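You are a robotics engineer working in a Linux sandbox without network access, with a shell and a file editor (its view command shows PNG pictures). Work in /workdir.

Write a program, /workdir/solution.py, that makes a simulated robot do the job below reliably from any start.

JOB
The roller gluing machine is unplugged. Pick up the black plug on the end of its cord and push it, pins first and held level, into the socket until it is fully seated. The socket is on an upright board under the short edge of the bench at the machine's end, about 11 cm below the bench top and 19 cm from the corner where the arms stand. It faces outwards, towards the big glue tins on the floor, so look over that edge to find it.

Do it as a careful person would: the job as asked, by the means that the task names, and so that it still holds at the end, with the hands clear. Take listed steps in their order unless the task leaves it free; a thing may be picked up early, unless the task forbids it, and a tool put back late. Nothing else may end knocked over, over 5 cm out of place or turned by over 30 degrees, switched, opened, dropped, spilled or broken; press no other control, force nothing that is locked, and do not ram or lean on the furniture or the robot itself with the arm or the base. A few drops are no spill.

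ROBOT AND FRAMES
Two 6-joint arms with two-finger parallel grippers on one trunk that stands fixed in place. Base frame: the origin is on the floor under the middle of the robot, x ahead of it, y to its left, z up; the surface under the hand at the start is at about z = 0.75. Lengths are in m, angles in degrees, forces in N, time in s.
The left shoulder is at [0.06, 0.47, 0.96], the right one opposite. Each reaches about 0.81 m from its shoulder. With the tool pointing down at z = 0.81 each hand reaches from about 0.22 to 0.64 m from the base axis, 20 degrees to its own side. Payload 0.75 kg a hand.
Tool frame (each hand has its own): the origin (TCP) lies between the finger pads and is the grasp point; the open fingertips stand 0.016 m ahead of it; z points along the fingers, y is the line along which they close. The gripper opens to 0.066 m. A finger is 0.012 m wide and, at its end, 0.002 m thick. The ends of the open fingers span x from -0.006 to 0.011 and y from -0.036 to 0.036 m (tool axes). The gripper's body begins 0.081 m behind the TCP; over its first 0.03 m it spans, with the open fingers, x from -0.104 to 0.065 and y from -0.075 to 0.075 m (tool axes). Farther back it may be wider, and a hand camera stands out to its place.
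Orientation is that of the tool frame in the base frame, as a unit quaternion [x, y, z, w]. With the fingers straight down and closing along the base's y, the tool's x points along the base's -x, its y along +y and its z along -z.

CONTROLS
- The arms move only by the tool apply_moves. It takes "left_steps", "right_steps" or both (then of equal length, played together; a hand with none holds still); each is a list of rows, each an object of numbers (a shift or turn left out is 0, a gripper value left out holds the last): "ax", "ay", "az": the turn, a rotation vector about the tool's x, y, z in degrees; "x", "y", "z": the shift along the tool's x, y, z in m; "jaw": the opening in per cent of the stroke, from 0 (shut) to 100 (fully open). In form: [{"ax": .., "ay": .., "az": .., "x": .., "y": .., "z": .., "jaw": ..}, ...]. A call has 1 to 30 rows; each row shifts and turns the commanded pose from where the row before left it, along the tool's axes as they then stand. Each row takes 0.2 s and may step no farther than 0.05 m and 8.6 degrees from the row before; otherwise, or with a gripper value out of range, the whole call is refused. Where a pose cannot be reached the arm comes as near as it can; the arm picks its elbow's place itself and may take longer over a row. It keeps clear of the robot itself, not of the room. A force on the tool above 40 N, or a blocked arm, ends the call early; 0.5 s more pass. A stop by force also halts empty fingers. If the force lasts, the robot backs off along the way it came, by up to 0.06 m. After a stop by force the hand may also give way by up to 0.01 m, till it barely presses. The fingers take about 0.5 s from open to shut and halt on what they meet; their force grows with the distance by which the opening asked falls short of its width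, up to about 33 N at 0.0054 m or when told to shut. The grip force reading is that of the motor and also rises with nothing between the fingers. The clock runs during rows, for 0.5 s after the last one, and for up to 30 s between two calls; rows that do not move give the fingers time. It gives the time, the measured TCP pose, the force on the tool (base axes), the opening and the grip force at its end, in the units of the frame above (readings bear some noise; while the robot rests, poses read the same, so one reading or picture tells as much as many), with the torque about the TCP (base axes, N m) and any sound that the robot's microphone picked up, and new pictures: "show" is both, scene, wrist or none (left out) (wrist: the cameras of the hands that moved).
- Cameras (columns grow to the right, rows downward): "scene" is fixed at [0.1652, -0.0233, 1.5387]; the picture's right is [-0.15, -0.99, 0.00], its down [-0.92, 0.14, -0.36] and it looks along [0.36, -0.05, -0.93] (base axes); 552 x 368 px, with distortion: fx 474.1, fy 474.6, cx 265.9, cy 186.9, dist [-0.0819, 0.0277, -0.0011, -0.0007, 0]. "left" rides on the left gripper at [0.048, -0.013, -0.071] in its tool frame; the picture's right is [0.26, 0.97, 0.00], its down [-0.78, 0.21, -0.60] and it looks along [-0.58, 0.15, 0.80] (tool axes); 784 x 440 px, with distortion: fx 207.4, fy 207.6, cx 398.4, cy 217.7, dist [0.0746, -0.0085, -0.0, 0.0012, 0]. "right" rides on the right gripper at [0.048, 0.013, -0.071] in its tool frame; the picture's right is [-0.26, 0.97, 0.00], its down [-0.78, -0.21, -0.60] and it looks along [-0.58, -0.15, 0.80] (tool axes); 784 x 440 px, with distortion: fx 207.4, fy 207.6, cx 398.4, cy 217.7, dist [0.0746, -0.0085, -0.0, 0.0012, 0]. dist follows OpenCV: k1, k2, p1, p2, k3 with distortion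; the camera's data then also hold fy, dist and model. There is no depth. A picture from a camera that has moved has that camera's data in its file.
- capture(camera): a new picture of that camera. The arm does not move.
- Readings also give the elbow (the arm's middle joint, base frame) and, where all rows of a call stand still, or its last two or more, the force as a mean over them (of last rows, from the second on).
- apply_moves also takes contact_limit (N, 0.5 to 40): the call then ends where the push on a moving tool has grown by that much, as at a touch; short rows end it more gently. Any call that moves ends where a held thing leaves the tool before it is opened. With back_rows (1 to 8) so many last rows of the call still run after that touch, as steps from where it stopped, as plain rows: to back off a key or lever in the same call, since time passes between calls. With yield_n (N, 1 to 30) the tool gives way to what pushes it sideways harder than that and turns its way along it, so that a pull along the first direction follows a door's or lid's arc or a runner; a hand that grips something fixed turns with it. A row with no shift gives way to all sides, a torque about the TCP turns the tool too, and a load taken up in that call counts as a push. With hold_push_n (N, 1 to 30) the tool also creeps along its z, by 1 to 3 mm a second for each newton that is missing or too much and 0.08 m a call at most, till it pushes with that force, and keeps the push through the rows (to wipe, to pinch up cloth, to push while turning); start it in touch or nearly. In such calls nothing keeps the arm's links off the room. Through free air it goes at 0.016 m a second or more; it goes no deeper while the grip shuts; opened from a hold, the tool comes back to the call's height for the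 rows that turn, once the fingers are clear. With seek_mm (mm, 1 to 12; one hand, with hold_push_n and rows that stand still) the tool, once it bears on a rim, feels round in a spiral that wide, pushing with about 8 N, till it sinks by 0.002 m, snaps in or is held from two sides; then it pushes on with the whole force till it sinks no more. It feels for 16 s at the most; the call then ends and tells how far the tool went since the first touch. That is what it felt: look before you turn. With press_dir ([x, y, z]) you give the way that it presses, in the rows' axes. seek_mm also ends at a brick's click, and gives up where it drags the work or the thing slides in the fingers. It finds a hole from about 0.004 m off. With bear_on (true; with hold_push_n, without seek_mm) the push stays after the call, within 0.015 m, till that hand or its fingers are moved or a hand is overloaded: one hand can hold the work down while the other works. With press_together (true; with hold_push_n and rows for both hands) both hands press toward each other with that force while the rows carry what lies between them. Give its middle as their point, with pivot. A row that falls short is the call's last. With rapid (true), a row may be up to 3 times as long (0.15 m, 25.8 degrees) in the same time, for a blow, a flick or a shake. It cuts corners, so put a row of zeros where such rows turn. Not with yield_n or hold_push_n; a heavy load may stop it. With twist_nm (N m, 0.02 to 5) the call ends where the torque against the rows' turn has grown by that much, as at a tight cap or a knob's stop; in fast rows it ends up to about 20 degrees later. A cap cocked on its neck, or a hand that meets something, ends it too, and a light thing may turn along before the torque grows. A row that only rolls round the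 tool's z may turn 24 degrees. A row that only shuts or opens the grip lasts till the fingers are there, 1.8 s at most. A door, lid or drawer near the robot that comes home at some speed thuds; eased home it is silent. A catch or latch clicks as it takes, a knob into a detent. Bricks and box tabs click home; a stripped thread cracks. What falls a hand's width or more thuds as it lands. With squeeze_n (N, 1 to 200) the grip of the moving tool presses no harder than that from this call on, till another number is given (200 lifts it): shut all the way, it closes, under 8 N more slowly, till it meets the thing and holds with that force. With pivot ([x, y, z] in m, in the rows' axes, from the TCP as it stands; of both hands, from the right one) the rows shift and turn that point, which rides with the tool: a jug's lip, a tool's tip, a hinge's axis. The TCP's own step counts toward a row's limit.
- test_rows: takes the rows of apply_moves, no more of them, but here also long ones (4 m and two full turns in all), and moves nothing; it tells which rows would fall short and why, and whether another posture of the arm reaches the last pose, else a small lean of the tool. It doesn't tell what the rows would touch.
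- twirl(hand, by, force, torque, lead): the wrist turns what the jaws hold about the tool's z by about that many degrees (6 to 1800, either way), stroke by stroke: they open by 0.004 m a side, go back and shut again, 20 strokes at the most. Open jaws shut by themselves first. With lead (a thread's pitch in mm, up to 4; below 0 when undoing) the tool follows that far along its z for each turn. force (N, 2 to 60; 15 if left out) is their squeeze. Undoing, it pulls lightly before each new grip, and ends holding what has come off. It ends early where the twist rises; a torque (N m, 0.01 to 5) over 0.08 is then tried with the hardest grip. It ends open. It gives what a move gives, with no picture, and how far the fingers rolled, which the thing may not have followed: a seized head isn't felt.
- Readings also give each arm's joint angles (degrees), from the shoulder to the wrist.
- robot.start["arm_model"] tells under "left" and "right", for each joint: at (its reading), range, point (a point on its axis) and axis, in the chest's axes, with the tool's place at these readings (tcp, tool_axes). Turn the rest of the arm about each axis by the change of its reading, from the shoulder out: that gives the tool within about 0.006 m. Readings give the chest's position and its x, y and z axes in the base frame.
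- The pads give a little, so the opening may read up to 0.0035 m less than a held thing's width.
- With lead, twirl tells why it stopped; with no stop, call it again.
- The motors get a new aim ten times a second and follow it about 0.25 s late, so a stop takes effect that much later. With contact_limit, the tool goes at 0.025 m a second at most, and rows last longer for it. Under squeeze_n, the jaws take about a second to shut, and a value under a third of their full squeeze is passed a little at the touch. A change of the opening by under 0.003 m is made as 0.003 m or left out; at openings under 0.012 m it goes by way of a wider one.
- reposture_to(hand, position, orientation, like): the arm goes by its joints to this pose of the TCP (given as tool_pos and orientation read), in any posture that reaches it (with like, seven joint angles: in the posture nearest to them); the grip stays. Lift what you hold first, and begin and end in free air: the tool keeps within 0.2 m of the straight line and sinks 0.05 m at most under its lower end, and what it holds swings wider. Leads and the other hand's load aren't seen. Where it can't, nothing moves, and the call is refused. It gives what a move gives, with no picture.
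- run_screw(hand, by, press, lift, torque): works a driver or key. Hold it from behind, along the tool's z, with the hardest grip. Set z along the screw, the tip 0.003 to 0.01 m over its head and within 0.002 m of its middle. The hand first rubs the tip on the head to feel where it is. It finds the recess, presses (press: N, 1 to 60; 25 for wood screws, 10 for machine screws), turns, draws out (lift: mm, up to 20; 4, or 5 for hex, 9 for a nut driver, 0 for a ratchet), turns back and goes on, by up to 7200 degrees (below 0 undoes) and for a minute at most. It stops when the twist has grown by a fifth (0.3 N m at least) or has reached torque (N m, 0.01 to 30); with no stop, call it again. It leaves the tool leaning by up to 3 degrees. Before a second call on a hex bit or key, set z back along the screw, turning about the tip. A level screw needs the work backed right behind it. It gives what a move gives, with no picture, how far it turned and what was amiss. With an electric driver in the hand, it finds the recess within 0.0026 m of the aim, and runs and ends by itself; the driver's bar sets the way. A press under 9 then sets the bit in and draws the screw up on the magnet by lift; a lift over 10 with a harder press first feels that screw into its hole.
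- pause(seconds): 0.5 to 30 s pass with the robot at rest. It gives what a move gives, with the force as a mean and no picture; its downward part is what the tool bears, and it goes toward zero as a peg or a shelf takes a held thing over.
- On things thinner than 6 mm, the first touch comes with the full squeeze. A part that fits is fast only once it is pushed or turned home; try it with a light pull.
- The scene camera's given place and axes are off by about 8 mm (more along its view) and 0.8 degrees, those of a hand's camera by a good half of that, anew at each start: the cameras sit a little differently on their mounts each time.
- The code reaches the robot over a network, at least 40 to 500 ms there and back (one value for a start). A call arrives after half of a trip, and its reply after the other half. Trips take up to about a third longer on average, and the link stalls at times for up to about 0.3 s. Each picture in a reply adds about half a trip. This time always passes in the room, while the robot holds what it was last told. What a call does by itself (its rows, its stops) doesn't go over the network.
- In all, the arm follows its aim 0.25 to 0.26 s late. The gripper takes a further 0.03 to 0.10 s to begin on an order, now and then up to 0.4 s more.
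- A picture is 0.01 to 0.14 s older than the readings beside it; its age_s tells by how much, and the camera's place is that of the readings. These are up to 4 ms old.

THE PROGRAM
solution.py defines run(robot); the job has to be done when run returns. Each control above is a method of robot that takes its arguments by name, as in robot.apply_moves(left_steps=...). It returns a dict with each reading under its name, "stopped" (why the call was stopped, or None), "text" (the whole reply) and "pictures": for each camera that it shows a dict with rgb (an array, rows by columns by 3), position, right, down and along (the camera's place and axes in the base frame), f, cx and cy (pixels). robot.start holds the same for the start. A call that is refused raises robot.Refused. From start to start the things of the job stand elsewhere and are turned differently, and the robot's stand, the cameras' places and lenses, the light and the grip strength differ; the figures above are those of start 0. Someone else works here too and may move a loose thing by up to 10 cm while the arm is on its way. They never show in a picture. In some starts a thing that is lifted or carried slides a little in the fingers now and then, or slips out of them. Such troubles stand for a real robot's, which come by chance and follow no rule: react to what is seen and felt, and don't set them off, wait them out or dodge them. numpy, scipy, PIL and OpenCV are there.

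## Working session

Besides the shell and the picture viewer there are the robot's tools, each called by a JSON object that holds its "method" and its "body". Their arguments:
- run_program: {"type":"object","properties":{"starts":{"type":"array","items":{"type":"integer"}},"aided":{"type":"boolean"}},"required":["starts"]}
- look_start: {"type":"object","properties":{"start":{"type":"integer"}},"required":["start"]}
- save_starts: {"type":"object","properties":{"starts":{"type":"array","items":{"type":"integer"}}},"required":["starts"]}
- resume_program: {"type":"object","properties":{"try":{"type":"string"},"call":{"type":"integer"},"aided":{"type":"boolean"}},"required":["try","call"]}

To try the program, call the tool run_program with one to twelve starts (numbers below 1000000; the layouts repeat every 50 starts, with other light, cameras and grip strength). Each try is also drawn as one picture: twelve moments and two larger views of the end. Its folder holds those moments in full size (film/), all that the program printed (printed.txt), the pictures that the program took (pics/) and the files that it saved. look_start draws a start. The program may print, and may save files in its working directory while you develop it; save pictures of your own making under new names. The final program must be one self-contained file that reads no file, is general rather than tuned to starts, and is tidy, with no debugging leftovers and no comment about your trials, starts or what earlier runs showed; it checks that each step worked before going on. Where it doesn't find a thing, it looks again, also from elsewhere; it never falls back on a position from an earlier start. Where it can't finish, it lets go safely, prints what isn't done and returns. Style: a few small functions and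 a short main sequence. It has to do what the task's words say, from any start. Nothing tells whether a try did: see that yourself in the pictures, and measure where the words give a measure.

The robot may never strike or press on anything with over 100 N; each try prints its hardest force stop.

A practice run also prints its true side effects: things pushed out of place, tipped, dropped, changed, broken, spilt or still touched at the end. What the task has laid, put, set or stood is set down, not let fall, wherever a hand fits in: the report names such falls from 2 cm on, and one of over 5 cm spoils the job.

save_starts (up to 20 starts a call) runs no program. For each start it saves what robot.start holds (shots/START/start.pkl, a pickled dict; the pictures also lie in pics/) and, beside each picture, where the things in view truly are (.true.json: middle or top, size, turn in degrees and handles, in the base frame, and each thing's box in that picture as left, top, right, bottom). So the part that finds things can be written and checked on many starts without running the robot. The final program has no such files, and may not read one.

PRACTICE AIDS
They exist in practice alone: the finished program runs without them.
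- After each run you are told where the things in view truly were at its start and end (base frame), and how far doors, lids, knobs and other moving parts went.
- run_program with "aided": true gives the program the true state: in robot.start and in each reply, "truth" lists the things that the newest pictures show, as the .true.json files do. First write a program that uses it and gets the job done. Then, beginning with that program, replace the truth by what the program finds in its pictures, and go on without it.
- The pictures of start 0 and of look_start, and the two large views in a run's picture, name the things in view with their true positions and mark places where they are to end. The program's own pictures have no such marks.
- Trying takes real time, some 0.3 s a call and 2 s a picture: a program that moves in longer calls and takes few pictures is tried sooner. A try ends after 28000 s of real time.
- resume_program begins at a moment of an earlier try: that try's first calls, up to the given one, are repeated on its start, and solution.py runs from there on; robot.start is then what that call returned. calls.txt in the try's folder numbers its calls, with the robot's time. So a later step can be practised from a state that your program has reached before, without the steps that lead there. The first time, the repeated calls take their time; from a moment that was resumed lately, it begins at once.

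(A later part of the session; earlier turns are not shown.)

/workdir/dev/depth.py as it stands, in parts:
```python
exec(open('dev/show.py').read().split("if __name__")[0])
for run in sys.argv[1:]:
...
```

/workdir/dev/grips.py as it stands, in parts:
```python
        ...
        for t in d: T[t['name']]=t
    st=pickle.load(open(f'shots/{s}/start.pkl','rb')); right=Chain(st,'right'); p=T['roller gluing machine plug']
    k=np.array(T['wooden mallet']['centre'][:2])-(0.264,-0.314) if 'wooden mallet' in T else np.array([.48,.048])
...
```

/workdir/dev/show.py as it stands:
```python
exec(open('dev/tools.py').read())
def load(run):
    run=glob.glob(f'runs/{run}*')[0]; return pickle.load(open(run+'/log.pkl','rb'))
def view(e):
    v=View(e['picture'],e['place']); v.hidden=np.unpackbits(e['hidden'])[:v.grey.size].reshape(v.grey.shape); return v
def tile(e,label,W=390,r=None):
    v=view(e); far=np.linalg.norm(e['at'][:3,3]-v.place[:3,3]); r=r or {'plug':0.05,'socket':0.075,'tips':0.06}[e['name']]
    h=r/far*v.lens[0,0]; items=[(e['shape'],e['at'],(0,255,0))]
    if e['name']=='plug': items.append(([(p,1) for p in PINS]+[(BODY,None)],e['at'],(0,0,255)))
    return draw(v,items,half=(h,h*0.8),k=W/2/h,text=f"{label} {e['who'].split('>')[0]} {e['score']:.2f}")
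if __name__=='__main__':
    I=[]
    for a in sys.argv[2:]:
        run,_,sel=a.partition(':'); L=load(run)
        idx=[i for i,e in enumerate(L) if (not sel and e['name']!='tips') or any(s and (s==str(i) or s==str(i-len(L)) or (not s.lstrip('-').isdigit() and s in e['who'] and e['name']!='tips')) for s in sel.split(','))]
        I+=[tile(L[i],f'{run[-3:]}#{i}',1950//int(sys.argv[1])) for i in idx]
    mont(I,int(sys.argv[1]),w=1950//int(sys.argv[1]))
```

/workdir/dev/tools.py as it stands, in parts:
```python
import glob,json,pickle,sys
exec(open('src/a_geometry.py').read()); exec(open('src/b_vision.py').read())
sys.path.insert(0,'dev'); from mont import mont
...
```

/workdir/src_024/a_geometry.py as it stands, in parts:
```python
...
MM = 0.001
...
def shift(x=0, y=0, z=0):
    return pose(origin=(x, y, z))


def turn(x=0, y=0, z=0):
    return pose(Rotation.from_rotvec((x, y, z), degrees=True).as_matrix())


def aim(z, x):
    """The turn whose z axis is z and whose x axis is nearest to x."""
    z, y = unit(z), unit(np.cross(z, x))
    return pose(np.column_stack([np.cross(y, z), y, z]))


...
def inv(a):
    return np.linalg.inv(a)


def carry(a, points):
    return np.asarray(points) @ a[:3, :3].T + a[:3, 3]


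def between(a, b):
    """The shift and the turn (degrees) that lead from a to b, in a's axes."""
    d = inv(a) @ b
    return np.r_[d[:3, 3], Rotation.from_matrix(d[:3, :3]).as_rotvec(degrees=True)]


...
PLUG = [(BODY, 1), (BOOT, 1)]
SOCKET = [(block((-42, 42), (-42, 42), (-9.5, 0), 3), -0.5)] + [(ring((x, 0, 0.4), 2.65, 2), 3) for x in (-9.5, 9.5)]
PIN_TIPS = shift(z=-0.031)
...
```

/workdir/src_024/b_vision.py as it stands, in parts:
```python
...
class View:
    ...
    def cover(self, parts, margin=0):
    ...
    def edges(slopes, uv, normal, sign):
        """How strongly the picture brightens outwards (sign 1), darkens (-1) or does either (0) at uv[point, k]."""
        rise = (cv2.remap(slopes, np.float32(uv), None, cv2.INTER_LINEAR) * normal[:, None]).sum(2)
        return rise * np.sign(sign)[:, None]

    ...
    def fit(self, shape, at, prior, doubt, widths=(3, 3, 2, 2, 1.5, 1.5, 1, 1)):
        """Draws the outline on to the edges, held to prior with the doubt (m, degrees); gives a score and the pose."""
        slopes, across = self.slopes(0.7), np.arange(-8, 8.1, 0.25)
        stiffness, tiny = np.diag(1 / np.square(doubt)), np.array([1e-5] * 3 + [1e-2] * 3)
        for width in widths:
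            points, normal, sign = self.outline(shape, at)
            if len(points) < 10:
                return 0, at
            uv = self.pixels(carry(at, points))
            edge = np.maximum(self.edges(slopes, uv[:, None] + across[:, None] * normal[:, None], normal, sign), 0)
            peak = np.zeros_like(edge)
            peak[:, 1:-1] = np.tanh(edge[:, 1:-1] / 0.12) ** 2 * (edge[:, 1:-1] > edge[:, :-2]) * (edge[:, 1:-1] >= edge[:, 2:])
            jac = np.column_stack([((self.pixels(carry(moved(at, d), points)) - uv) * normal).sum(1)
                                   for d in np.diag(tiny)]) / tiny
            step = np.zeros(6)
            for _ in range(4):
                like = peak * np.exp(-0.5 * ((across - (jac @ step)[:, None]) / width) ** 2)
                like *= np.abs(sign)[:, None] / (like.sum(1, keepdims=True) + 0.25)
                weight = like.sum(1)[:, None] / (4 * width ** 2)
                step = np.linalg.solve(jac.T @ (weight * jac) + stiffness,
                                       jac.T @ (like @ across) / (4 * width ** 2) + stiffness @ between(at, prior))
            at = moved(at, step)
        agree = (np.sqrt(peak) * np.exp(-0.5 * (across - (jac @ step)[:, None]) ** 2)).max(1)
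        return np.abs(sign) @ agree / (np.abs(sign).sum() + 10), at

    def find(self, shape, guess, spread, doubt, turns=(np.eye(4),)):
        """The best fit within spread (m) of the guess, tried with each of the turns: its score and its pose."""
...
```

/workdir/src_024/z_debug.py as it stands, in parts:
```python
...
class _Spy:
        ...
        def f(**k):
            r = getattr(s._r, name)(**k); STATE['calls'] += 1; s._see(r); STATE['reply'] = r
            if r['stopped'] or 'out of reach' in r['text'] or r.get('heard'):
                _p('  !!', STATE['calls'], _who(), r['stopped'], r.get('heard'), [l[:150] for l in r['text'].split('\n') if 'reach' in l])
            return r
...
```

View /tmp/a.png

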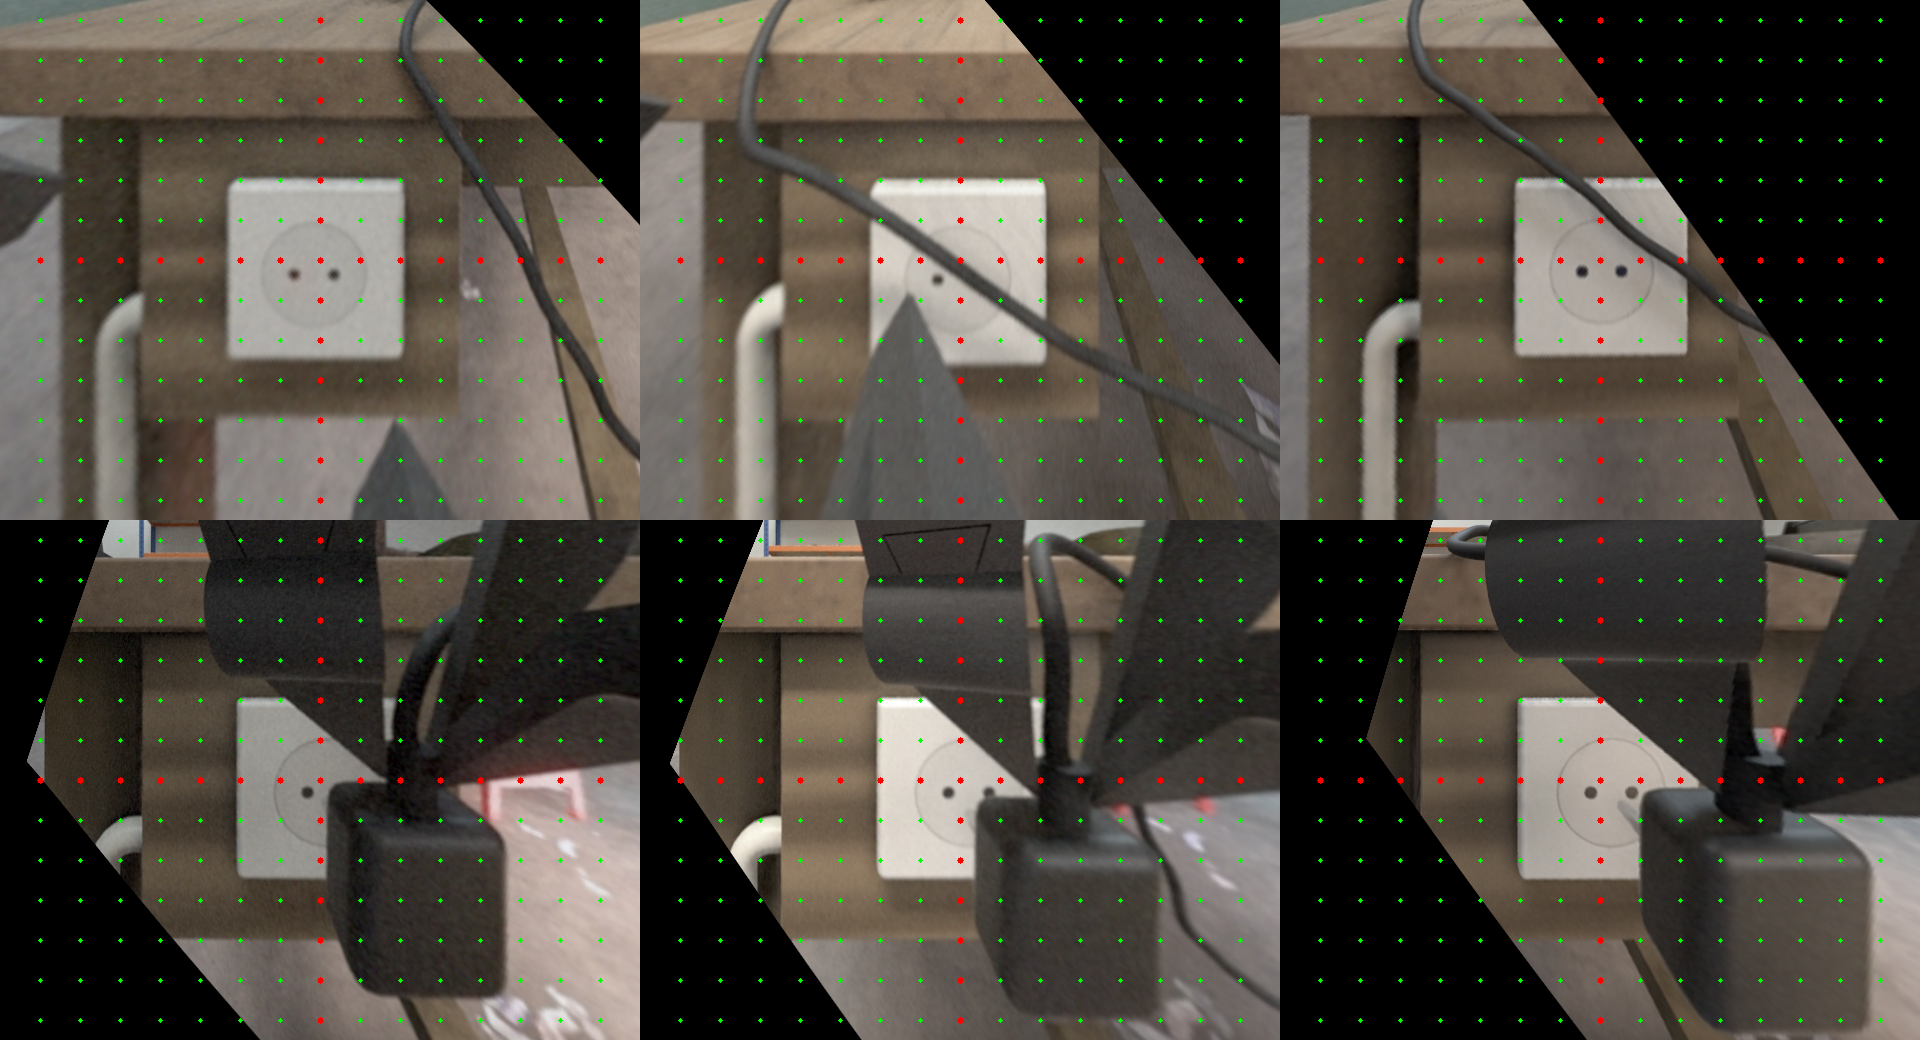

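```bash
cd /workdir && cat > dev/track.py <<'EOF'
exec(open('dev/show.py').read().split("if __name__")[0])
np.set_printoptions(precision=1)
EDGES=[np.array([(70,y,-9.5) for y in ys])*MM for ys in ((-40,0),(0,40),(40,79))]+[np.array([(x,79,-9.5) for x in xs])*MM for xs in ((70,0),(0,-90))]
def pairs(run):
    L=load(run); out=[]
    for i,e in enumerate(L):
        if 'sight' in e['who'] and e['name']=='plug' and (not out or out[-1][0]['call']!=e['call']):
            s=[f for f in L[i:i+5] if f['name']=='socket' and f['call']==e['call']]
            if s: out.append((e,max(s,key=lambda f:f['score'])))
    return out
def true_tips(e):
    t=e['truth'].get('roller gluing machine plug'); s=e['truth'].get('socket')
    if not(t and s): return None
    c=(np.array(t['centre'])-s['centre'])*1000; p=np.radians(90-t['tilt']); y=np.radians(t['yaw'])
    return np.array([c[0]+21.5*np.sin(y), -c[2]+21.5*np.sin(p), c[1]-33, 90-t['tilt'], -t['yaw']])
def replay(P,margin,doubt):
    cam=inv(P[0][0]['place'])@P[0][0]['at']; R=[]
    for e,s in P:
        v=view(e); guess=v.place@cam
        if margin: v.hidden|=v.cover([carry(s['at'],x) for x in EDGES],margin)
        sc,at=doubt(v,guess); cam=inv(v.place)@at
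        R.append(np.r_[between(s['at'],at@PIN_TIPS)*(1e3,1e3,1e3,1,1,1),sc])
    return np.array(R)
if __name__=='__main__':
    V={'old':(0,lambda v,g:v.find(PLUG,g,0.004,(5,5,5))),'mask':(5,lambda v,g:v.find(PLUG,g,0.004,(5,5,5))),
       'mask+tight':(5,lambda v,g:v.fit(PLUG,g,g,(0.001,0.001,0.001,1.5,1.5,1.5),(2,2,1.5,1.5,1,1)))}
    for run in sys.argv[1:]:
        P=pairs(run)[:24]; T=np.array([true_tips(e) for e,s in P]); print(run,len(P))
        RR={k:replay(P,*a) for k,a in V.items()}
        for k,R in RR.items():
            E=(R[:,:5]-T)[2:]; print('  ',k.ljust(11),'bias',E.mean(0),'sd',E.std(0),'max',np.abs(E-np.median(E,0)).max(0))
        if len(sys.argv)==2:
            for i in range(len(P)): print(T[i],*[R[i] for R in RR.values()])
EOF
python dev/track.py 025_start7 | cut -c1-200;  python dev/track.py 025_start10 025_start13 024_start3 024_start4 024_start9 023_start5 022_start0 022_start1
```

```text
025_start7 24
   old         bias [ 0.6  1.5 -0.8  0.9  0.7] sd [0.5 1.5 0.8 2.1 1. ] max [0.8 3.4 2.1 6.2 2.4]
   mask        bias [ 0.4  1.3 -1.1  0.4  1.3] sd [0.5 0.6 0.6 1.1 1.1] max [1.2 1.3 1.1 2.1 2.7]
   mask+tight  bias [ 0.5  1.3 -1.1  0.2  1. ] sd [0.3 0.4 0.6 1.  1. ] max [0.6 1.  1.  1.8 2.6]
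[ -7. -47.  66.   0.  -0.] [ -7.1 -45.3  65.8   1.6   0.    2.8   0.8] [ -7.1 -45.3  65.8   1.6  -0.    2.9   0.8] [ -7.2 -45.4  65.8   1.6   0.1   2.9   0.8]
[ -3. -15.  30.   0.  -0.] [ -2.2 -14.   29.2   1.4  -0.2   1.2   0.8] [ -2.2 -13.9  29.2   1.5  -0.2   1.2   0.8] [ -2.2 -13.9  29.2   1.5  -0.2   1.2   0.8]
[ 0.  -5.4 15.  -1.  -0. ] [-0.  -4.1 14.4  0.7  0.2  0.8  0.8] [ 0.2 -4.  14.3  0.5 -0.2  0.7  0.8] [ 0.1 -3.9 14.3  0.7  0.1  0.8  0.8]
[ 0.  -5.4 15.  -1.  -0. ] [-0.  -4.1 14.3  0.6  0.4  0.8  0.8] [ 0.1 -4.1 14.2  0.5  0.1  0.6  0.8] [ 0.1 -3.9 14.1  0.6  0.2  0.8  0.8]
[-1.6  0.6 10.  -1.  -1. ] [-1.4  1.6  9.6  0.5 -0.5  0.7  0.8] [-1.2  1.   9.8 -0.4 -1.1  0.3  0.8] [-1.3  1.7  9.5  0.5 -0.7  0.6  0.8]
[ 1.  -0.4  8.  -1.  -0. ] [ 0.8  1.2  7.6  0.6 -0.9  0.4  0.8] [ 0.9  1.   7.7  0.2 -1.3  0.2  0.8] [ 1.   1.1  7.6  0.3 -1.3  0.2  0.8]
[-0.4 -1.8  5.  -2.   1. ] [ 0.3 -0.1  4.4 -1.1  0.1 -0.7  0.8] [-0.8  0.2  4.  -0.9  2.4 -0.3  0.7] [ 0.2  0.6  3.9 -0.5  0.6 -0.2  0.7]
[-0.6 -0.8  3.  -2.  -1. ] [ 0.1 -0.1  3.  -1.6 -1.2  0.2  0.8] [-0.5  0.5  2.1 -1.5  0.4  0.9  0.7] [ 0.1  0.9  2.1 -0.8 -0.7  0.9  0.7]
[-2.  -0.4  2.  -1.  -0. ] [-1.6  2.7  0.3  1.9  1.2  0.9  0.8] [-2.1  1.3  0.2 -0.4  2.1  0.1  0.7] [-1.5  1.3  0.8  0.1  0.6 -0.2  0.7]
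[-0.6 -1.8  3.  -2.  -1. ] [ 0.7 -2.1  2.9 -3.  -0.9 -0.8  0.7] [-0.1 -0.3  1.4 -1.4  1.5  0.3  0.7] [ 0.2 -0.2  1.4 -1.2  0.9  0.3  0.7]
[-2.   0.6  1.  -1.  -0. ] [-1.4  3.2  0.3  1.4  1.3  1.   0.8] [-2.3  2.1  0.5 -0.2  2.9  0.4  0.7] [-1.6  1.9  0.3 -0.5  1.6  0.2  0.7]
[-0.6 -3.4  2.  -1.  -1. ] [ 0.7 -3.8  2.6 -2.5 -1.5 -0.9  0.8] [-0.1 -3.1  1.5 -2.3  0.6 -0.2  0.7] [ 0.1 -2.4  1.1 -1.7  0.6  0.1  0.7]
[-0.6  0.   0.   0.  -1. ] [-0.2  3.  -0.7  1.8  0.2  0.5  0.7] [-0.   1.4 -1.1 -1.2  0.  -0.1  0.7] [-0.7  1.4 -0.3 -0.5  0.8 -0.3  0.7]
[-1.   3.8 -1.   2.  -0. ] [ 0.3  1.8  0.4 -2.5  0.  -2.7  0.8] [ 0.5  4.8 -1.   1.3  0.6 -1.8  0.8] [-0.   5.  -1.1  1.7  1.7 -1.7  0.7]
[-1.6  4.8  0.   2.  -1. ] [-0.6  3.7 -0.1 -1.4 -1.1 -2.3  0.8] [-0.4  5.3 -0.8  0.7 -0.9 -1.7  0.8] [-0.8  6.6 -1.2  2.6  0.2 -1.1  0.8]
[-0.6 -0.9  0.   3.  -1. ] [ 0.6 -1.  -0.6  0.9 -0.9 -1.5  0.8] [ 0.6 -0.4 -1.6  1.5 -0.2 -1.   0.7] [ 0.3 -0.  -1.5  2.   0.4 -1.1  0.7]
[-0.6  0.8 -2.   2.  -1. ] [ 0.5  3.9 -3.2  4.3  0.1  0.6  0.8] [ 0.3  2.4 -3.5  1.8  0.5 -0.1  0.8] [ 0.4  2.  -3.4  1.3  0.3 -0.3  0.8]
[-0.6 -0.6 -2.   1.  -1. ] [-0.5  2.3 -3.   3.7  1.9  2.6  0.7] [-0.1  0.8 -3.3  1.   1.1  1.6  0.8] [ 0.3  0.3 -3.5 -0.1  0.5  1.1  0.8]
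[-0.2 -1.  -1.   0.  -2. ] [-0.1  2.1 -2.9  3.3  0.3  3.4  0.7] [-0.4  0.3 -3.   0.2  0.9  2.1  0.8] [ 0.1  0.  -3.1 -0.4  0.   1.7  0.7]
[-0.2 -0.2 -2.   2.  -2. ] [ 0.7  3.1 -3.8  5.4 -0.6  3.9  0.8] [-0.1  1.3 -3.8  2.6  0.8  2.6  0.8] [-0.   0.2 -4.1  0.3  0.8  1.6  0.7]
[-0.6 -0.6 -2.   1.  -1. ] [-0.3  2.  -3.3  3.1  1.4  3.4  0.8] [-0.3  2.  -3.3  3.   1.5  3.4  0.8] [-0.3  0.6 -3.1  0.5  1.4  2.1  0.8]
[ 0.   0.1 -3.   3.  -0. ] [ 0.4  2.2 -4.4  4.8  0.8  2.9  0.8] [ 0.5  2.4 -4.5  5.   0.8  3.   0.8] [ 0.5  1.2 -4.5  2.6  0.8  2.2  0.8]
[ 0.   0.1 -2.   3.  -0. ] [ 0.3  1.5 -4.   4.8  0.4  3.3  0.8] [ 0.3  1.5 -4.   4.8  0.4  3.3  0.8] [ 0.5  0.8 -4.1  3.3  0.   2.6  0.8]
[ 0.  -0.6 -2.   1.  -0. ] [ 0.6  0.6 -3.   1.7  1.9  3.4  0.8] [ 0.6  0.7 -3.1  1.8  1.8  3.4  0.8] [ 0.8  0.2 -3.   0.9  1.4  2.8  0.8]
025_start10 24
   old         bias [ 0.4  1.7 -1.1  1.2  1.4] sd [0.3 0.6 0.5 0.7 0.6] max [0.7 1.5 1.1 2.1 1.5]
   mask        bias [ 0.3  1.3 -1.1  0.4  1.8] sd [0.5 0.5 0.6 0.8 1. ] max [1.1 1.8 1.4 2.5 2.8]
   mask+tight  bias [ 0.1  0.7 -1.1 -0.5  2.1] sd [0.7 0.7 0.5 1.2 1.4] max [2.6 1.7 1.2 2.4 4.2]
025_start13 17
   old         bias [ 1.2  1.5 -1.7  0.1  0.4] sd [0.5 0.4 0.3 0.7 0.6] max [1.1 1.1 0.8 2.2 1.4]
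   mask        bias [ 1.3  1.  -1.6 -0.8 -0. ] sd [0.6 1.  0.6 1.4 1.1] max [1.3 1.9 1.4 3.1 2.5]
   mask+tight  bias [ 1.1  1.4 -1.7 -0.2  0.5] sd [0.8 0.4 0.4 0.5 1.4] max [2.  1.  0.7 1.2 3.3]
024_start3 11
   old         bias [ 0.6  1.  -1.5  1.4  0.5] sd [0.2 0.8 1.7 1.8 0.3] max [0.5 1.5 3.8 3.7 0.5]
   mask        bias [ 0.7  0.8 -1.4  1.   0.3] sd [0.2 0.8 1.7 1.7 0.4] max [0.5 1.5 3.7 3.5 1.1]
   mask+tight  bias [ 0.6  0.9 -1.5  1.2  0.3] sd [0.2 0.7 1.7 1.6 0.3] max [0.5 1.1 3.7 3.2 0.8]
024_start4 13
   old         bias [ 0.7  1.5 -0.9  0.8  1. ] sd [0.2 0.6 0.7 1.  0.3] max [0.5 1.6 2.2 2.7 0.6]
   mask        bias [ 0.8  1.3 -0.8  0.6  0.7] sd [0.3 0.8 0.8 1.2 0.4] max [0.6 1.7 2.1 3.  0.7]
   mask+tight  bias [ 0.7  1.5 -0.8  0.9  1.1] sd [0.2 0.4 0.7 0.7 0.2] max [0.6 1.3 2.  1.7 0.5]
024_start9 12
   old         bias [ 0.4  0.6 -0.4 -0.1  0.8] sd [0.4 0.4 0.4 0.5 0.6] max [0.7 0.7 0.7 0.8 1. ]
   mask        bias [ 0.5  0.7 -0.5 -0.   0.7] sd [0.5 0.4 0.5 0.5 0.6] max [0.7 0.7 0.8 0.8 1. ]
   mask+tight  bias [ 0.7  0.6 -0.5 -0.3  0.3] sd [0.7 0.4 0.5 0.6 0.8] max [1.5 0.8 0.9 1.  2.1]
023_start5 11
   old         bias [ 0.4  1.5 -1.7  1.6  1.1] sd [0.3 0.7 0.4 1.1 0.3] max [0.6 1.2 1.1 2.4 0.6]
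   mask        bias [ 0.4  1.4 -1.7  1.4  1.1] sd [0.3 0.7 0.5 0.7 0.6] max [0.5 1.2 1.  1.1 1. ]
   mask+tight  bias [ 0.4  1.3 -1.7  1.2  1. ] sd [0.2 0.4 0.4 0.5 0.6] max [0.3 0.8 1.2 1.1 1. ]
022_start0 24
   old         bias [ 0.9 10.8 13.3  6.6 10.3] sd [ 3.8 18.4 20.   9.8 15.2] max [11.7 40.7 58.6 22.8 37.5]
   mask        bias [ 1.3 10.1 14.1  6.6  9.5] sd [ 4.3 17.4 21.  10.1 14.1] max [12.  39.8 58.7 24.9 33.6]
   mask+tight  bias [-1.1 10.1 11.8  5.4  9.3] sd [ 2.8 18.  18.   8.9 13.5] max [12.5 39.3 57.4 20.7 31.4]Traceback (most recent call last):
  File "/workdir/dev/track.py", line 28, in <module>
    P=pairs(run)[:24]; T=np.array([true_tips(e) for e,s in P]); print(run,len(P))
      ~~~~~^^^^^
  File "/workdir/dev/track.py", line 5, in pairs
    L=load(run); out=[]
  File "<string>", line 3, in load
IndexError: list index out of range
```

```bash
cd /workdir && sed -i 's/^            step = np.zeros(6)$/            step = np.zeros(6)/' src/b_vision.py && cat > /tmp/t.py <<'EOF'
src=open('dev/track.py').read().split("if __name__")[0]; exec(src)
code=open('src/b_vision.py').read().replace("self.edges(slopes, uv[:, None] + across[:, None] * normal[:, None], normal, sign)","self.edges(slopes, uv[:, None] + (across - B[0] * np.sign(sign)[:, None])[..., None] * normal[:, None], normal, sign)")
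B=[0]; exec(code)
def boot_grip(rise, swing):
    along = (turn(y=-swing) @ turn(x=rise))[:3, :3] @ (0, 0, -1)
    return shift(0, -0.0235, 0) @ aim(along, (0, 1, 0)) @ shift(-0.008, 0, -0.016)
PAD=boot_grip(48,32)@shift(0.004,0,0.012)
SH=[(carry(inv(PAD),p),w) for p,w in PLUG]
def padfit(d):
    def f(v,g):
        sc,at=v.fit(SH,g@PAD,g@PAD,d,(2,2,1.5,1.5,1,1)); return sc,at@inv(PAD)
    return f
def replay(P,margin,f):
    cam=inv(P[0][0]['place'])@P[0][0]['at']; R=[]
    for i,(e,s) in enumerate(P):
        v=view(e); guess=v.place@cam
        if margin: v.hidden|=v.cover([carry(s['at'],x) for x in EDGES],margin)
        sc,at=f(v,guess) if i>1 else v.find(PLUG,guess,0.004,(5,5,5)); cam=inv(v.place)@at
        w=view(s); so=w.fit(SOCKET,s['at'],s['at'],(0.004,)*3+(5,5,5),(1.5,1,1))[1]
        R.append(np.r_[between(so,at@PIN_TIPS)*(1e3,1e3,1e3,1,1,1),sc])
    return np.array(R)
runs=[(r,pairs(r)[:n]) for r,n in (('025_start7',30),('025_start10',30),('025_start13',30),('024_start3',10),('024_start4',12),('024_start9',12),('023_start5',11))]
for name,b,m,f in (('pad nomask',0,0,padfit((7e-4,2e-4,7e-4,.7,2.5,.7))),('pad mask',0,4,padfit((7e-4,2e-4,7e-4,.7,2.5,.7))),('pad tight mask',0,4,padfit((3e-4,2e-4,3e-4,.4,2,.4))),('pad tight mask',0.3,4,padfit((3e-4,2e-4,3e-4,.4,2,.4))),('pad tight mask',0.5,4,padfit((3e-4,2e-4,3e-4,.4,2,.4)))):
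    B[0]=b; print(name,b)
    for r,P in runs:
        T=np.array([true_tips(e) for e,s in P]); R=replay(P,m,f); E=(R[:,:5]-T)[2:]
        print('  ',r.ljust(12),'bias',E.mean(0),'sd',E.std(0),'max',np.abs(E-np.median(E,0)).max(0),R[:,6].min().round(2))
EOF
python /tmp/t.py
```

```text
Traceback (most recent call last):
  File "/tmp/t.py", line 1, in <module>
    src=open('dev/track.py').read().split("if __name__")[0]; exec(src)
                                                             ~~~~^^^^^
  File "<string>", line 1
    exec(open('dev/show.py').read().split("
                                          ^
SyntaxError: unterminated string literal (detected at line 1)
```

```bash
cd /workdir && sed -i "1s/.*/exec(open('dev\/track.py').read().rsplit('if __name__',1)[0])/" /tmp/t.py && python /tmp/t.py
```

```text
pad nomask 0
   025_start7   bias [ 0.4  1.6 -0.9  1.1  1.1] sd [0.5 0.5 0.6 0.8 1. ] max [1.  0.9 1.1 3.  2.2] 0.69
   025_start10  bias [-0.2  1.7 -1.1  1.4  2.5] sd [1.  0.4 0.4 0.8 1.9] max [2.4 1.  1.1 1.8 5.1] 0.64
   025_start13  bias [ 0.9  1.7 -1.7  0.6  0.9] sd [0.8 0.3 0.4 0.7 1.3] max [1.8 0.6 0.7 1.4 2.9] 0.73
   024_start3   bias [ 0.5  0.9 -1.   1.1  0.4] sd [0.2 0.7 1.4 1.5 0.3] max [0.5 1.5 3.4 3.8 0.5] 0.8
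   024_start4   bias [ 0.5  1.3 -0.5  0.6  1.3] sd [0.1 0.3 0.3 0.5 0.3] max [0.3 0.6 0.5 0.8 0.5] 0.74
   024_start9   bias [ 0.8  0.7 -0.5 -0.2  0.1] sd [1.  0.4 0.5 0.4 1.4] max [2.5 1.1 0.9 0.7 3.9] 0.7
   023_start5   bias [ 0.2  1.4 -1.7  1.6  1.4] sd [0.2 0.4 0.4 0.8 0.5] max [0.3 0.7 0.9 1.3 1.2] 0.71
pad mask 0
   025_start7   bias [ 0.3  1.4 -1.2  0.6  1.3] sd [0.5 0.4 0.5 0.9 1.1] max [1.  1.1 1.2 2.7 2.8] 0.69
   025_start10  bias [-0.4  1.5 -1.1  1.   2.8] sd [1.1 0.4 0.4 0.7 2.2] max [2.7 1.1 1.  1.6 5.5] 0.64
   025_start13  bias [ 0.9  2.  -1.8  0.8  0.9] sd [1.  0.2 0.4 0.5 1.6] max [2.4 0.6 0.8 1.1 3.7] 0.71
   024_start3   bias [ 0.6  0.9 -1.1  1.   0.3] sd [0.2 0.7 1.4 1.5 0.3] max [0.5 1.5 3.5 3.8 0.6] 0.76
   024_start4   bias [ 0.6  1.3 -0.6  0.6  1.2] sd [0.1 0.3 0.3 0.5 0.3] max [0.3 0.5 0.4 0.8 0.5] 0.69
   024_start9   bias [ 0.9  0.7 -0.5 -0.1  0.1] sd [1.1 0.5 0.5 0.4 1.5] max [2.8 1.2 1.  0.8 4.2] 0.69
   023_start5   bias [ 0.2  1.3 -1.8  1.5  1.3] sd [0.2 0.4 0.4 0.7 0.6] max [0.3 0.8 1.  1.4 1.4] 0.67
pad tight mask 0
   025_start7   bias [ 0.1  1.3 -1.1  0.5  1.7] sd [0.6 0.4 0.5 0.9 1.3] max [1.1 0.9 1.2 1.5 2.8] 0.69
   025_start10  bias [-0.8  1.4 -1.   1.   3.6] sd [1.6 0.4 0.4 0.9 3. ] max [3.7 0.9 1.1 2.  7.8] 0.63
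   025_start13  bias [ 0.7  2.  -1.7  1.   1.4] sd [1.  0.2 0.4 0.5 1.8] max [2.6 0.5 0.7 1.2 4. ] 0.71
   024_start3   bias [ 0.6  0.9 -1.1  1.1  0.3] sd [0.2 0.7 1.4 1.5 0.3] max [0.5 1.4 3.5 3.7 0.6] 0.76
   024_start4   bias [ 0.5  1.2 -0.5  0.6  1.3] sd [0.1 0.2 0.3 0.4 0.3] max [0.2 0.5 0.5 0.8 0.6] 0.68
   024_start9   bias [ 1.   0.7 -0.5 -0.1 -0.1] sd [1.3 0.4 0.5 0.4 1.9] max [3.6 0.9 1.1 1.  5.7] 0.6
   023_start5   bias [ 0.1  1.2 -1.7  1.4  1.4] sd [0.2 0.4 0.4 0.6 0.7] max [0.4 0.7 1.  1.  1.6] 0.66
pad tight mask 0.3
   025_start7   bias [-0.2  0.6 -0.1  0.4  1.5] sd [0.6 0.4 0.6 0.8 1.2] max [1.1 0.9 1.2 1.9 2.5] 0.7
   025_start10  bias [-1.1  0.6  0.   0.7  3.5] sd [1.6 0.4 0.5 0.9 2.9] max [3.6 0.8 1.4 1.8 7.5] 0.63
   025_start13  bias [ 0.1  1.  -0.5  0.5  1.2] sd [1.  0.3 0.4 0.6 1.8] max [2.5 0.6 0.9 1.5 4.1] 0.7
   024_start3   bias [ 0.1  0.3 -0.1  1.   0.3] sd [0.2 0.6 1.6 1.7 0.3] max [0.5 1.4 4.1 4.1 0.7] 0.77
   024_start4   bias [0.1 0.3 0.4 0.4 1.3] sd [0.2 0.2 0.5 0.6 0.3] max [0.3 0.4 1.1 1.  0.7] 0.69
   024_start9   bias [ 0.4 -0.   0.3 -0.2 -0.4] sd [1.3 0.4 0.6 0.5 1.9] max [3.6 1.  1.1 1.  5.8] 0.61
   023_start5   bias [-0.3  0.6 -0.7  1.7  1.4] sd [0.2 0.3 0.6 1.  0.7] max [0.4 0.7 1.3 2.1 1.8] 0.66
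pad tight mask 0.5
   025_start7   bias [-0.5  0.1  0.7  0.1  1.5] sd [0.5 0.4 0.8 0.9 1.1] max [0.9 1.1 1.6 2.1 2.4] 0.7
   025_start10  bias [-1.3  0.1  0.6  0.6  3.6] sd [1.6 0.5 0.6 0.9 2.8] max [3.6 1.  1.5 2.  7.4] 0.63
   025_start13  bias [-0.2  0.5  0.2  0.6  1.2] sd [1.  0.3 0.4 0.7 1.8] max [2.5 0.6 1.  1.8 4. ] 0.7
   024_start3   bias [ 0.  -0.2  0.4  0.8  0.2] sd [0.2 0.6 1.7 1.8 0.3] max [0.5 1.4 4.3 4.4 0.5] 0.77
   024_start4   bias [-0.4 -0.2  1.1  0.4  1.7] sd [0.2 0.3 0.7 0.7 0.2] max [0.4 0.5 1.5 1.3 0.5] 0.69
   024_start9   bias [ 0.1 -0.4  0.8 -0.1 -0.5] sd [1.3 0.4 0.6 0.5 1.9] max [3.6 0.9 1.1 1.2 5.6] 0.6
   023_start5   bias [-0.6  0.1  0.1  1.6  1.4] sd [0.2 0.3 0.8 1.2 0.7] max [0.4 0.6 1.4 2.1 1.5] 0.67
```

```bash
cd /workdir && python - <<'EOF'
s=open('/tmp/t.py').read()
s=s.replace("PAD=boot_grip(48,32)@shift(0.004,0,0.012)","PAD=shift(0,-0.027,0)@turn(y=-32)")
a=s.index("for name,b,m,f in"); b=s.index("    B[0]=b")
s=s[:a]+"for name,b,m,f in (('nomask',0.35,0,padfit((2e-4,5e-4,5e-4,2,3,.5))),('mask',0.35,4,padfit((2e-4,5e-4,5e-4,2,3,.5))),('mask loose',0.35,4,padfit((5e-4,1e-3,1e-3,3,4,1))),('nomask tight',0.35,0,padfit((2e-4,2e-4,2e-4,2,3,.3)))):\n"+s[b:]
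open('/tmp/t.py','w').write(s)
EOF
python /tmp/t.py
```

```text
nomask 0.35
   025_start7   bias [0.  0.7 0.2 0.7 0.7] sd [0.5 0.4 0.7 0.8 0.8] max [1.2 0.9 1.6 2.9 2. ] 0.7
   025_start10  bias [-0.1  0.7  0.   0.8  1.4] sd [0.4 0.4 0.6 0.7 0.6] max [0.9 1.1 1.2 1.6 1.9] 0.71
   025_start13  bias [ 0.6  0.8 -0.4  0.4  0.2] sd [0.4 0.3 0.4 0.5 0.6] max [0.9 0.6 0.8 0.9 1.1] 0.74
   024_start3   bias [0.1 0.1 0.  0.9 0.4] sd [0.2 0.7 1.6 1.7 0.4] max [0.5 1.5 4.1 4.2 0.7] 0.81
   024_start4   bias [0.2 0.3 0.5 0.4 0.9] sd [0.2 0.3 0.5 0.6 0.3] max [0.3 0.4 1.1 1.2 0.5] 0.75
   024_start9   bias [-0.2 -0.1  0.5 -0.1  0.5] sd [0.4 0.4 0.4 0.4 0.5] max [0.6 0.8 0.8 0.9 1.2] 0.8
   023_start5   bias [-0.2  0.4 -0.4  1.6  1. ] sd [0.3 0.4 0.6 1.2 0.3] max [0.6 0.7 1.1 2.3 0.4] 0.71
mask 0.35
   025_start7   bias [-0.2  0.5 -0.   0.3  1.3] sd [0.4 0.4 0.7 0.8 1.2] max [1.  0.9 1.6 2.7 2.6] 0.71
   025_start10  bias [-0.3  0.4  0.   0.4  1.8] sd [0.5 0.4 0.6 0.6 1. ] max [1.7 1.  1.1 1.5 2.4] 0.65
   025_start13  bias [ 0.8  1.1 -0.6  0.6 -0. ] sd [0.6 0.2 0.4 0.5 1. ] max [1.2 0.6 0.8 1.1 2.2] 0.69
   024_start3   bias [ 0.2  0.2 -0.   0.9  0.2] sd [0.2 0.7 1.6 1.7 0.4] max [0.6 1.5 4.1 4.2 0.7] 0.77
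   024_start4   bias [0.2 0.2 0.5 0.3 0.9] sd [0.2 0.2 0.5 0.6 0.3] max [0.5 0.4 1.1 1.  0.5] 0.69
   024_start9   bias [-0.1 -0.1  0.4 -0.1  0.4] sd [0.5 0.4 0.5 0.4 0.6] max [0.7 0.9 0.7 0.8 1.3] 0.8
   023_start5   bias [-0.1  0.5 -0.6  1.6  0.9] sd [0.2 0.3 0.6 1.1 0.3] max [0.5 0.6 1.3 2.1 0.5] 0.66
mask loose 0.35
   025_start7   bias [-0.2  0.6  0.   0.5  1.3] sd [0.4 0.4 0.7 0.9 1.2] max [0.9 0.9 1.6 2.9 2.6] 0.71
   025_start10  bias [-0.3  0.4  0.   0.4  1.8] sd [0.4 0.4 0.6 0.7 0.9] max [1.4 1.2 1.2 1.5 1.9] 0.67
   025_start13  bias [ 0.5  0.7 -0.4  0.2  0.4] sd [0.7 0.3 0.4 0.4 1.1] max [1.3 0.8 0.8 0.9 2.8] 0.72
   024_start3   bias [0.2 0.1 0.  0.7 0.2] sd [0.2 0.6 1.6 1.7 0.4] max [0.6 1.4 4.1 4.  0.8] 0.78
   024_start4   bias [0.3 0.3 0.5 0.3 0.8] sd [0.2 0.3 0.6 0.7 0.3] max [0.4 0.6 1.1 1.2 0.5] 0.69
   024_start9   bias [-0.1 -0.1  0.4 -0.1  0.5] sd [0.4 0.4 0.4 0.5 0.5] max [0.7 0.8 0.7 0.8 1.1] 0.8
   023_start5   bias [-0.1  0.5 -0.6  1.5  0.9] sd [0.2 0.3 0.6 1.  0.4] max [0.4 0.6 1.2 1.8 1. ] 0.66
nomask tight 0.35
   025_start7   bias [-0.3  0.6  0.3  0.7  1.2] sd [0.7 0.4 0.7 0.6 1.3] max [1.6 0.9 1.6 1.5 3.6] 0.68
   025_start10  bias [-0.3  0.7  0.1  1.1  1.9] sd [0.5 0.4 0.6 0.8 0.8] max [1.  0.8 1.2 1.5 2.9] 0.71
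   025_start13  bias [ 0.6  0.9 -0.4  0.8  0.3] sd [0.4 0.3 0.4 0.5 0.6] max [1.  0.6 0.7 1.  1.3] 0.74
   024_start3   bias [0.1 0.1 0.  1.  0.4] sd [0.2 0.6 1.6 1.7 0.4] max [0.5 1.5 4.1 4.1 0.7] 0.81
   024_start4   bias [0.1 0.2 0.6 0.4 1. ] sd [0.2 0.2 0.5 0.6 0.2] max [0.4 0.4 1.  1.1 0.5] 0.75
   024_start9   bias [-0.2 -0.1  0.5  0.1  0.6] sd [0.4 0.4 0.4 0.4 0.5] max [0.7 1.  0.8 0.8 1.1] 0.8
   023_start5   bias [-0.3  0.4 -0.4  1.7  1.1] sd [0.3 0.3 0.6 1.2 0.3] max [0.6 0.8 1.1 2.5 0.4] 0.71
```

```bash
cd /workdir && grep -E "^grip" runs/025_start2/debug.txt | head -2; grep -E "#(1[4-9]|2[0-5]) " runs/025_start2/debug.txt | sed -E 's/fetch_and_start>//; s/ +/ /g' | cut -c1-200; python dev/show.py 4 025_start2:16,18,19,20,21,22,23,25
```

```text
grip [-2.2  6.6  9.9] [ 0.1 -0.3 -0.9] [ 51.4  52.9  62.1 -17.6  46.5  62.6] [ 46.3  38.8  78.8  21.2  53.7 -70.1] True
c11 t25 #14 pick_up>follow plug 0.86 at [470.6 -26. 783.8] [88.5 -2.5 -2.8] d [-0.5 1.4 1.9 0.7 -1. 0.2] (0.1s) T[475. -37. 771.] y89.0 t0
c18 t35 #15 pick_up>follow plug 0.58 at [385.2 -39.6 824.6] [-169.5 -5.7 9.9] d [-1.3 1.8 3.4 -5.4 3. -2.5] (0.1s) T[388. -44. 814.] y-166.0 t5
c18 t35 #16 pick_up>follow plug 0.60 at [384.8 -38.4 821.7] [-165.4 4.9 2.6] d [-0.9 0.5 0.6 4.7 -4.2 2.9] (0.9s) T[388. -44. 814.] y-166.0 t5
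c20 t39 #17 hand_over>look tips 0.64 at [383.7 56.6 891.9] [ 102.5 19.8 -135.8] d [-0.3 1.1 0.7 -0.1 -0. 0.1] (0.2s) 
c20 t39 #18 hand_over plug 0.63 at [396.7 -52.3 823.7] [-165.3 -0.8 4.7] d [-10.1 14.4 -1.6 4.5 -5.3 4.6] (2.2s) T[388. -44. 814.] y-166.0 t5
c22 t44 #19 hand_over>follow plug 0.65 at [396.1 -49. 822.7] [-164.4 0.1 3.9] d [-0.2 -3.4 -1. 0.8 -0.7 0.9] (0.1s) T[388. -44. 814.] y-166.0 t5
c24 t46 #20 hand_over>follow plug 0.66 at [396.3 -45.7 823.8] [-163.6 0.6 3.4] d [-1.1 -3.1 1. 0.5 -0.6 0.9] (0.1s) T[388. -44. 814.] y-166.0 t5
c29 t52 #21 hand_over>follow plug 0.66 at [399.2 -48.2 822.7] [-164.9 -0.2 4.3] d [-2.1 3.2 -1.3 -0.7 0.9 -1.3] (0.1s) T[391. -47. 814.] y-166.0 t5
c34 t57 #22 hand_over>follow plug 0.65 at [400.6 -49.3 825.1] [-164.7 0.3 4.1] d [-1.2 1.4 2.3 0.4 -0.2 0.2] (0.1s) T[393. -48. 815.] y-166.0 t5
c39 t62 #23 hand_over>follow plug 0.65 at [402. -49.5 827.4] [-164.6 0.5 4. ] d [-1.5 0.5 2.2 0.2 -0. 0.2] (0.1s) T[394. -48. 817.] y-167.0 t5
c42 t65 #24 hand_over>follow plug 0.64 at [403.8 -50.6 829.7] [-164.6 0.9 3.8] d [-1.6 1.6 2.2 0.4 -0.3 -0. ] (0.1s) T[396. -49. 820.] y-167.0 t5
c42 t65 #25 hand_over>follow plug 0.64 at [403.8 -50.6 829.7] [-164.6 0.9 3.8] d [-1.6 1.6 2.2 0.4 -0.2 -0. ] (1.0s) T[396. -49. 820.] y-167.0 t5
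```

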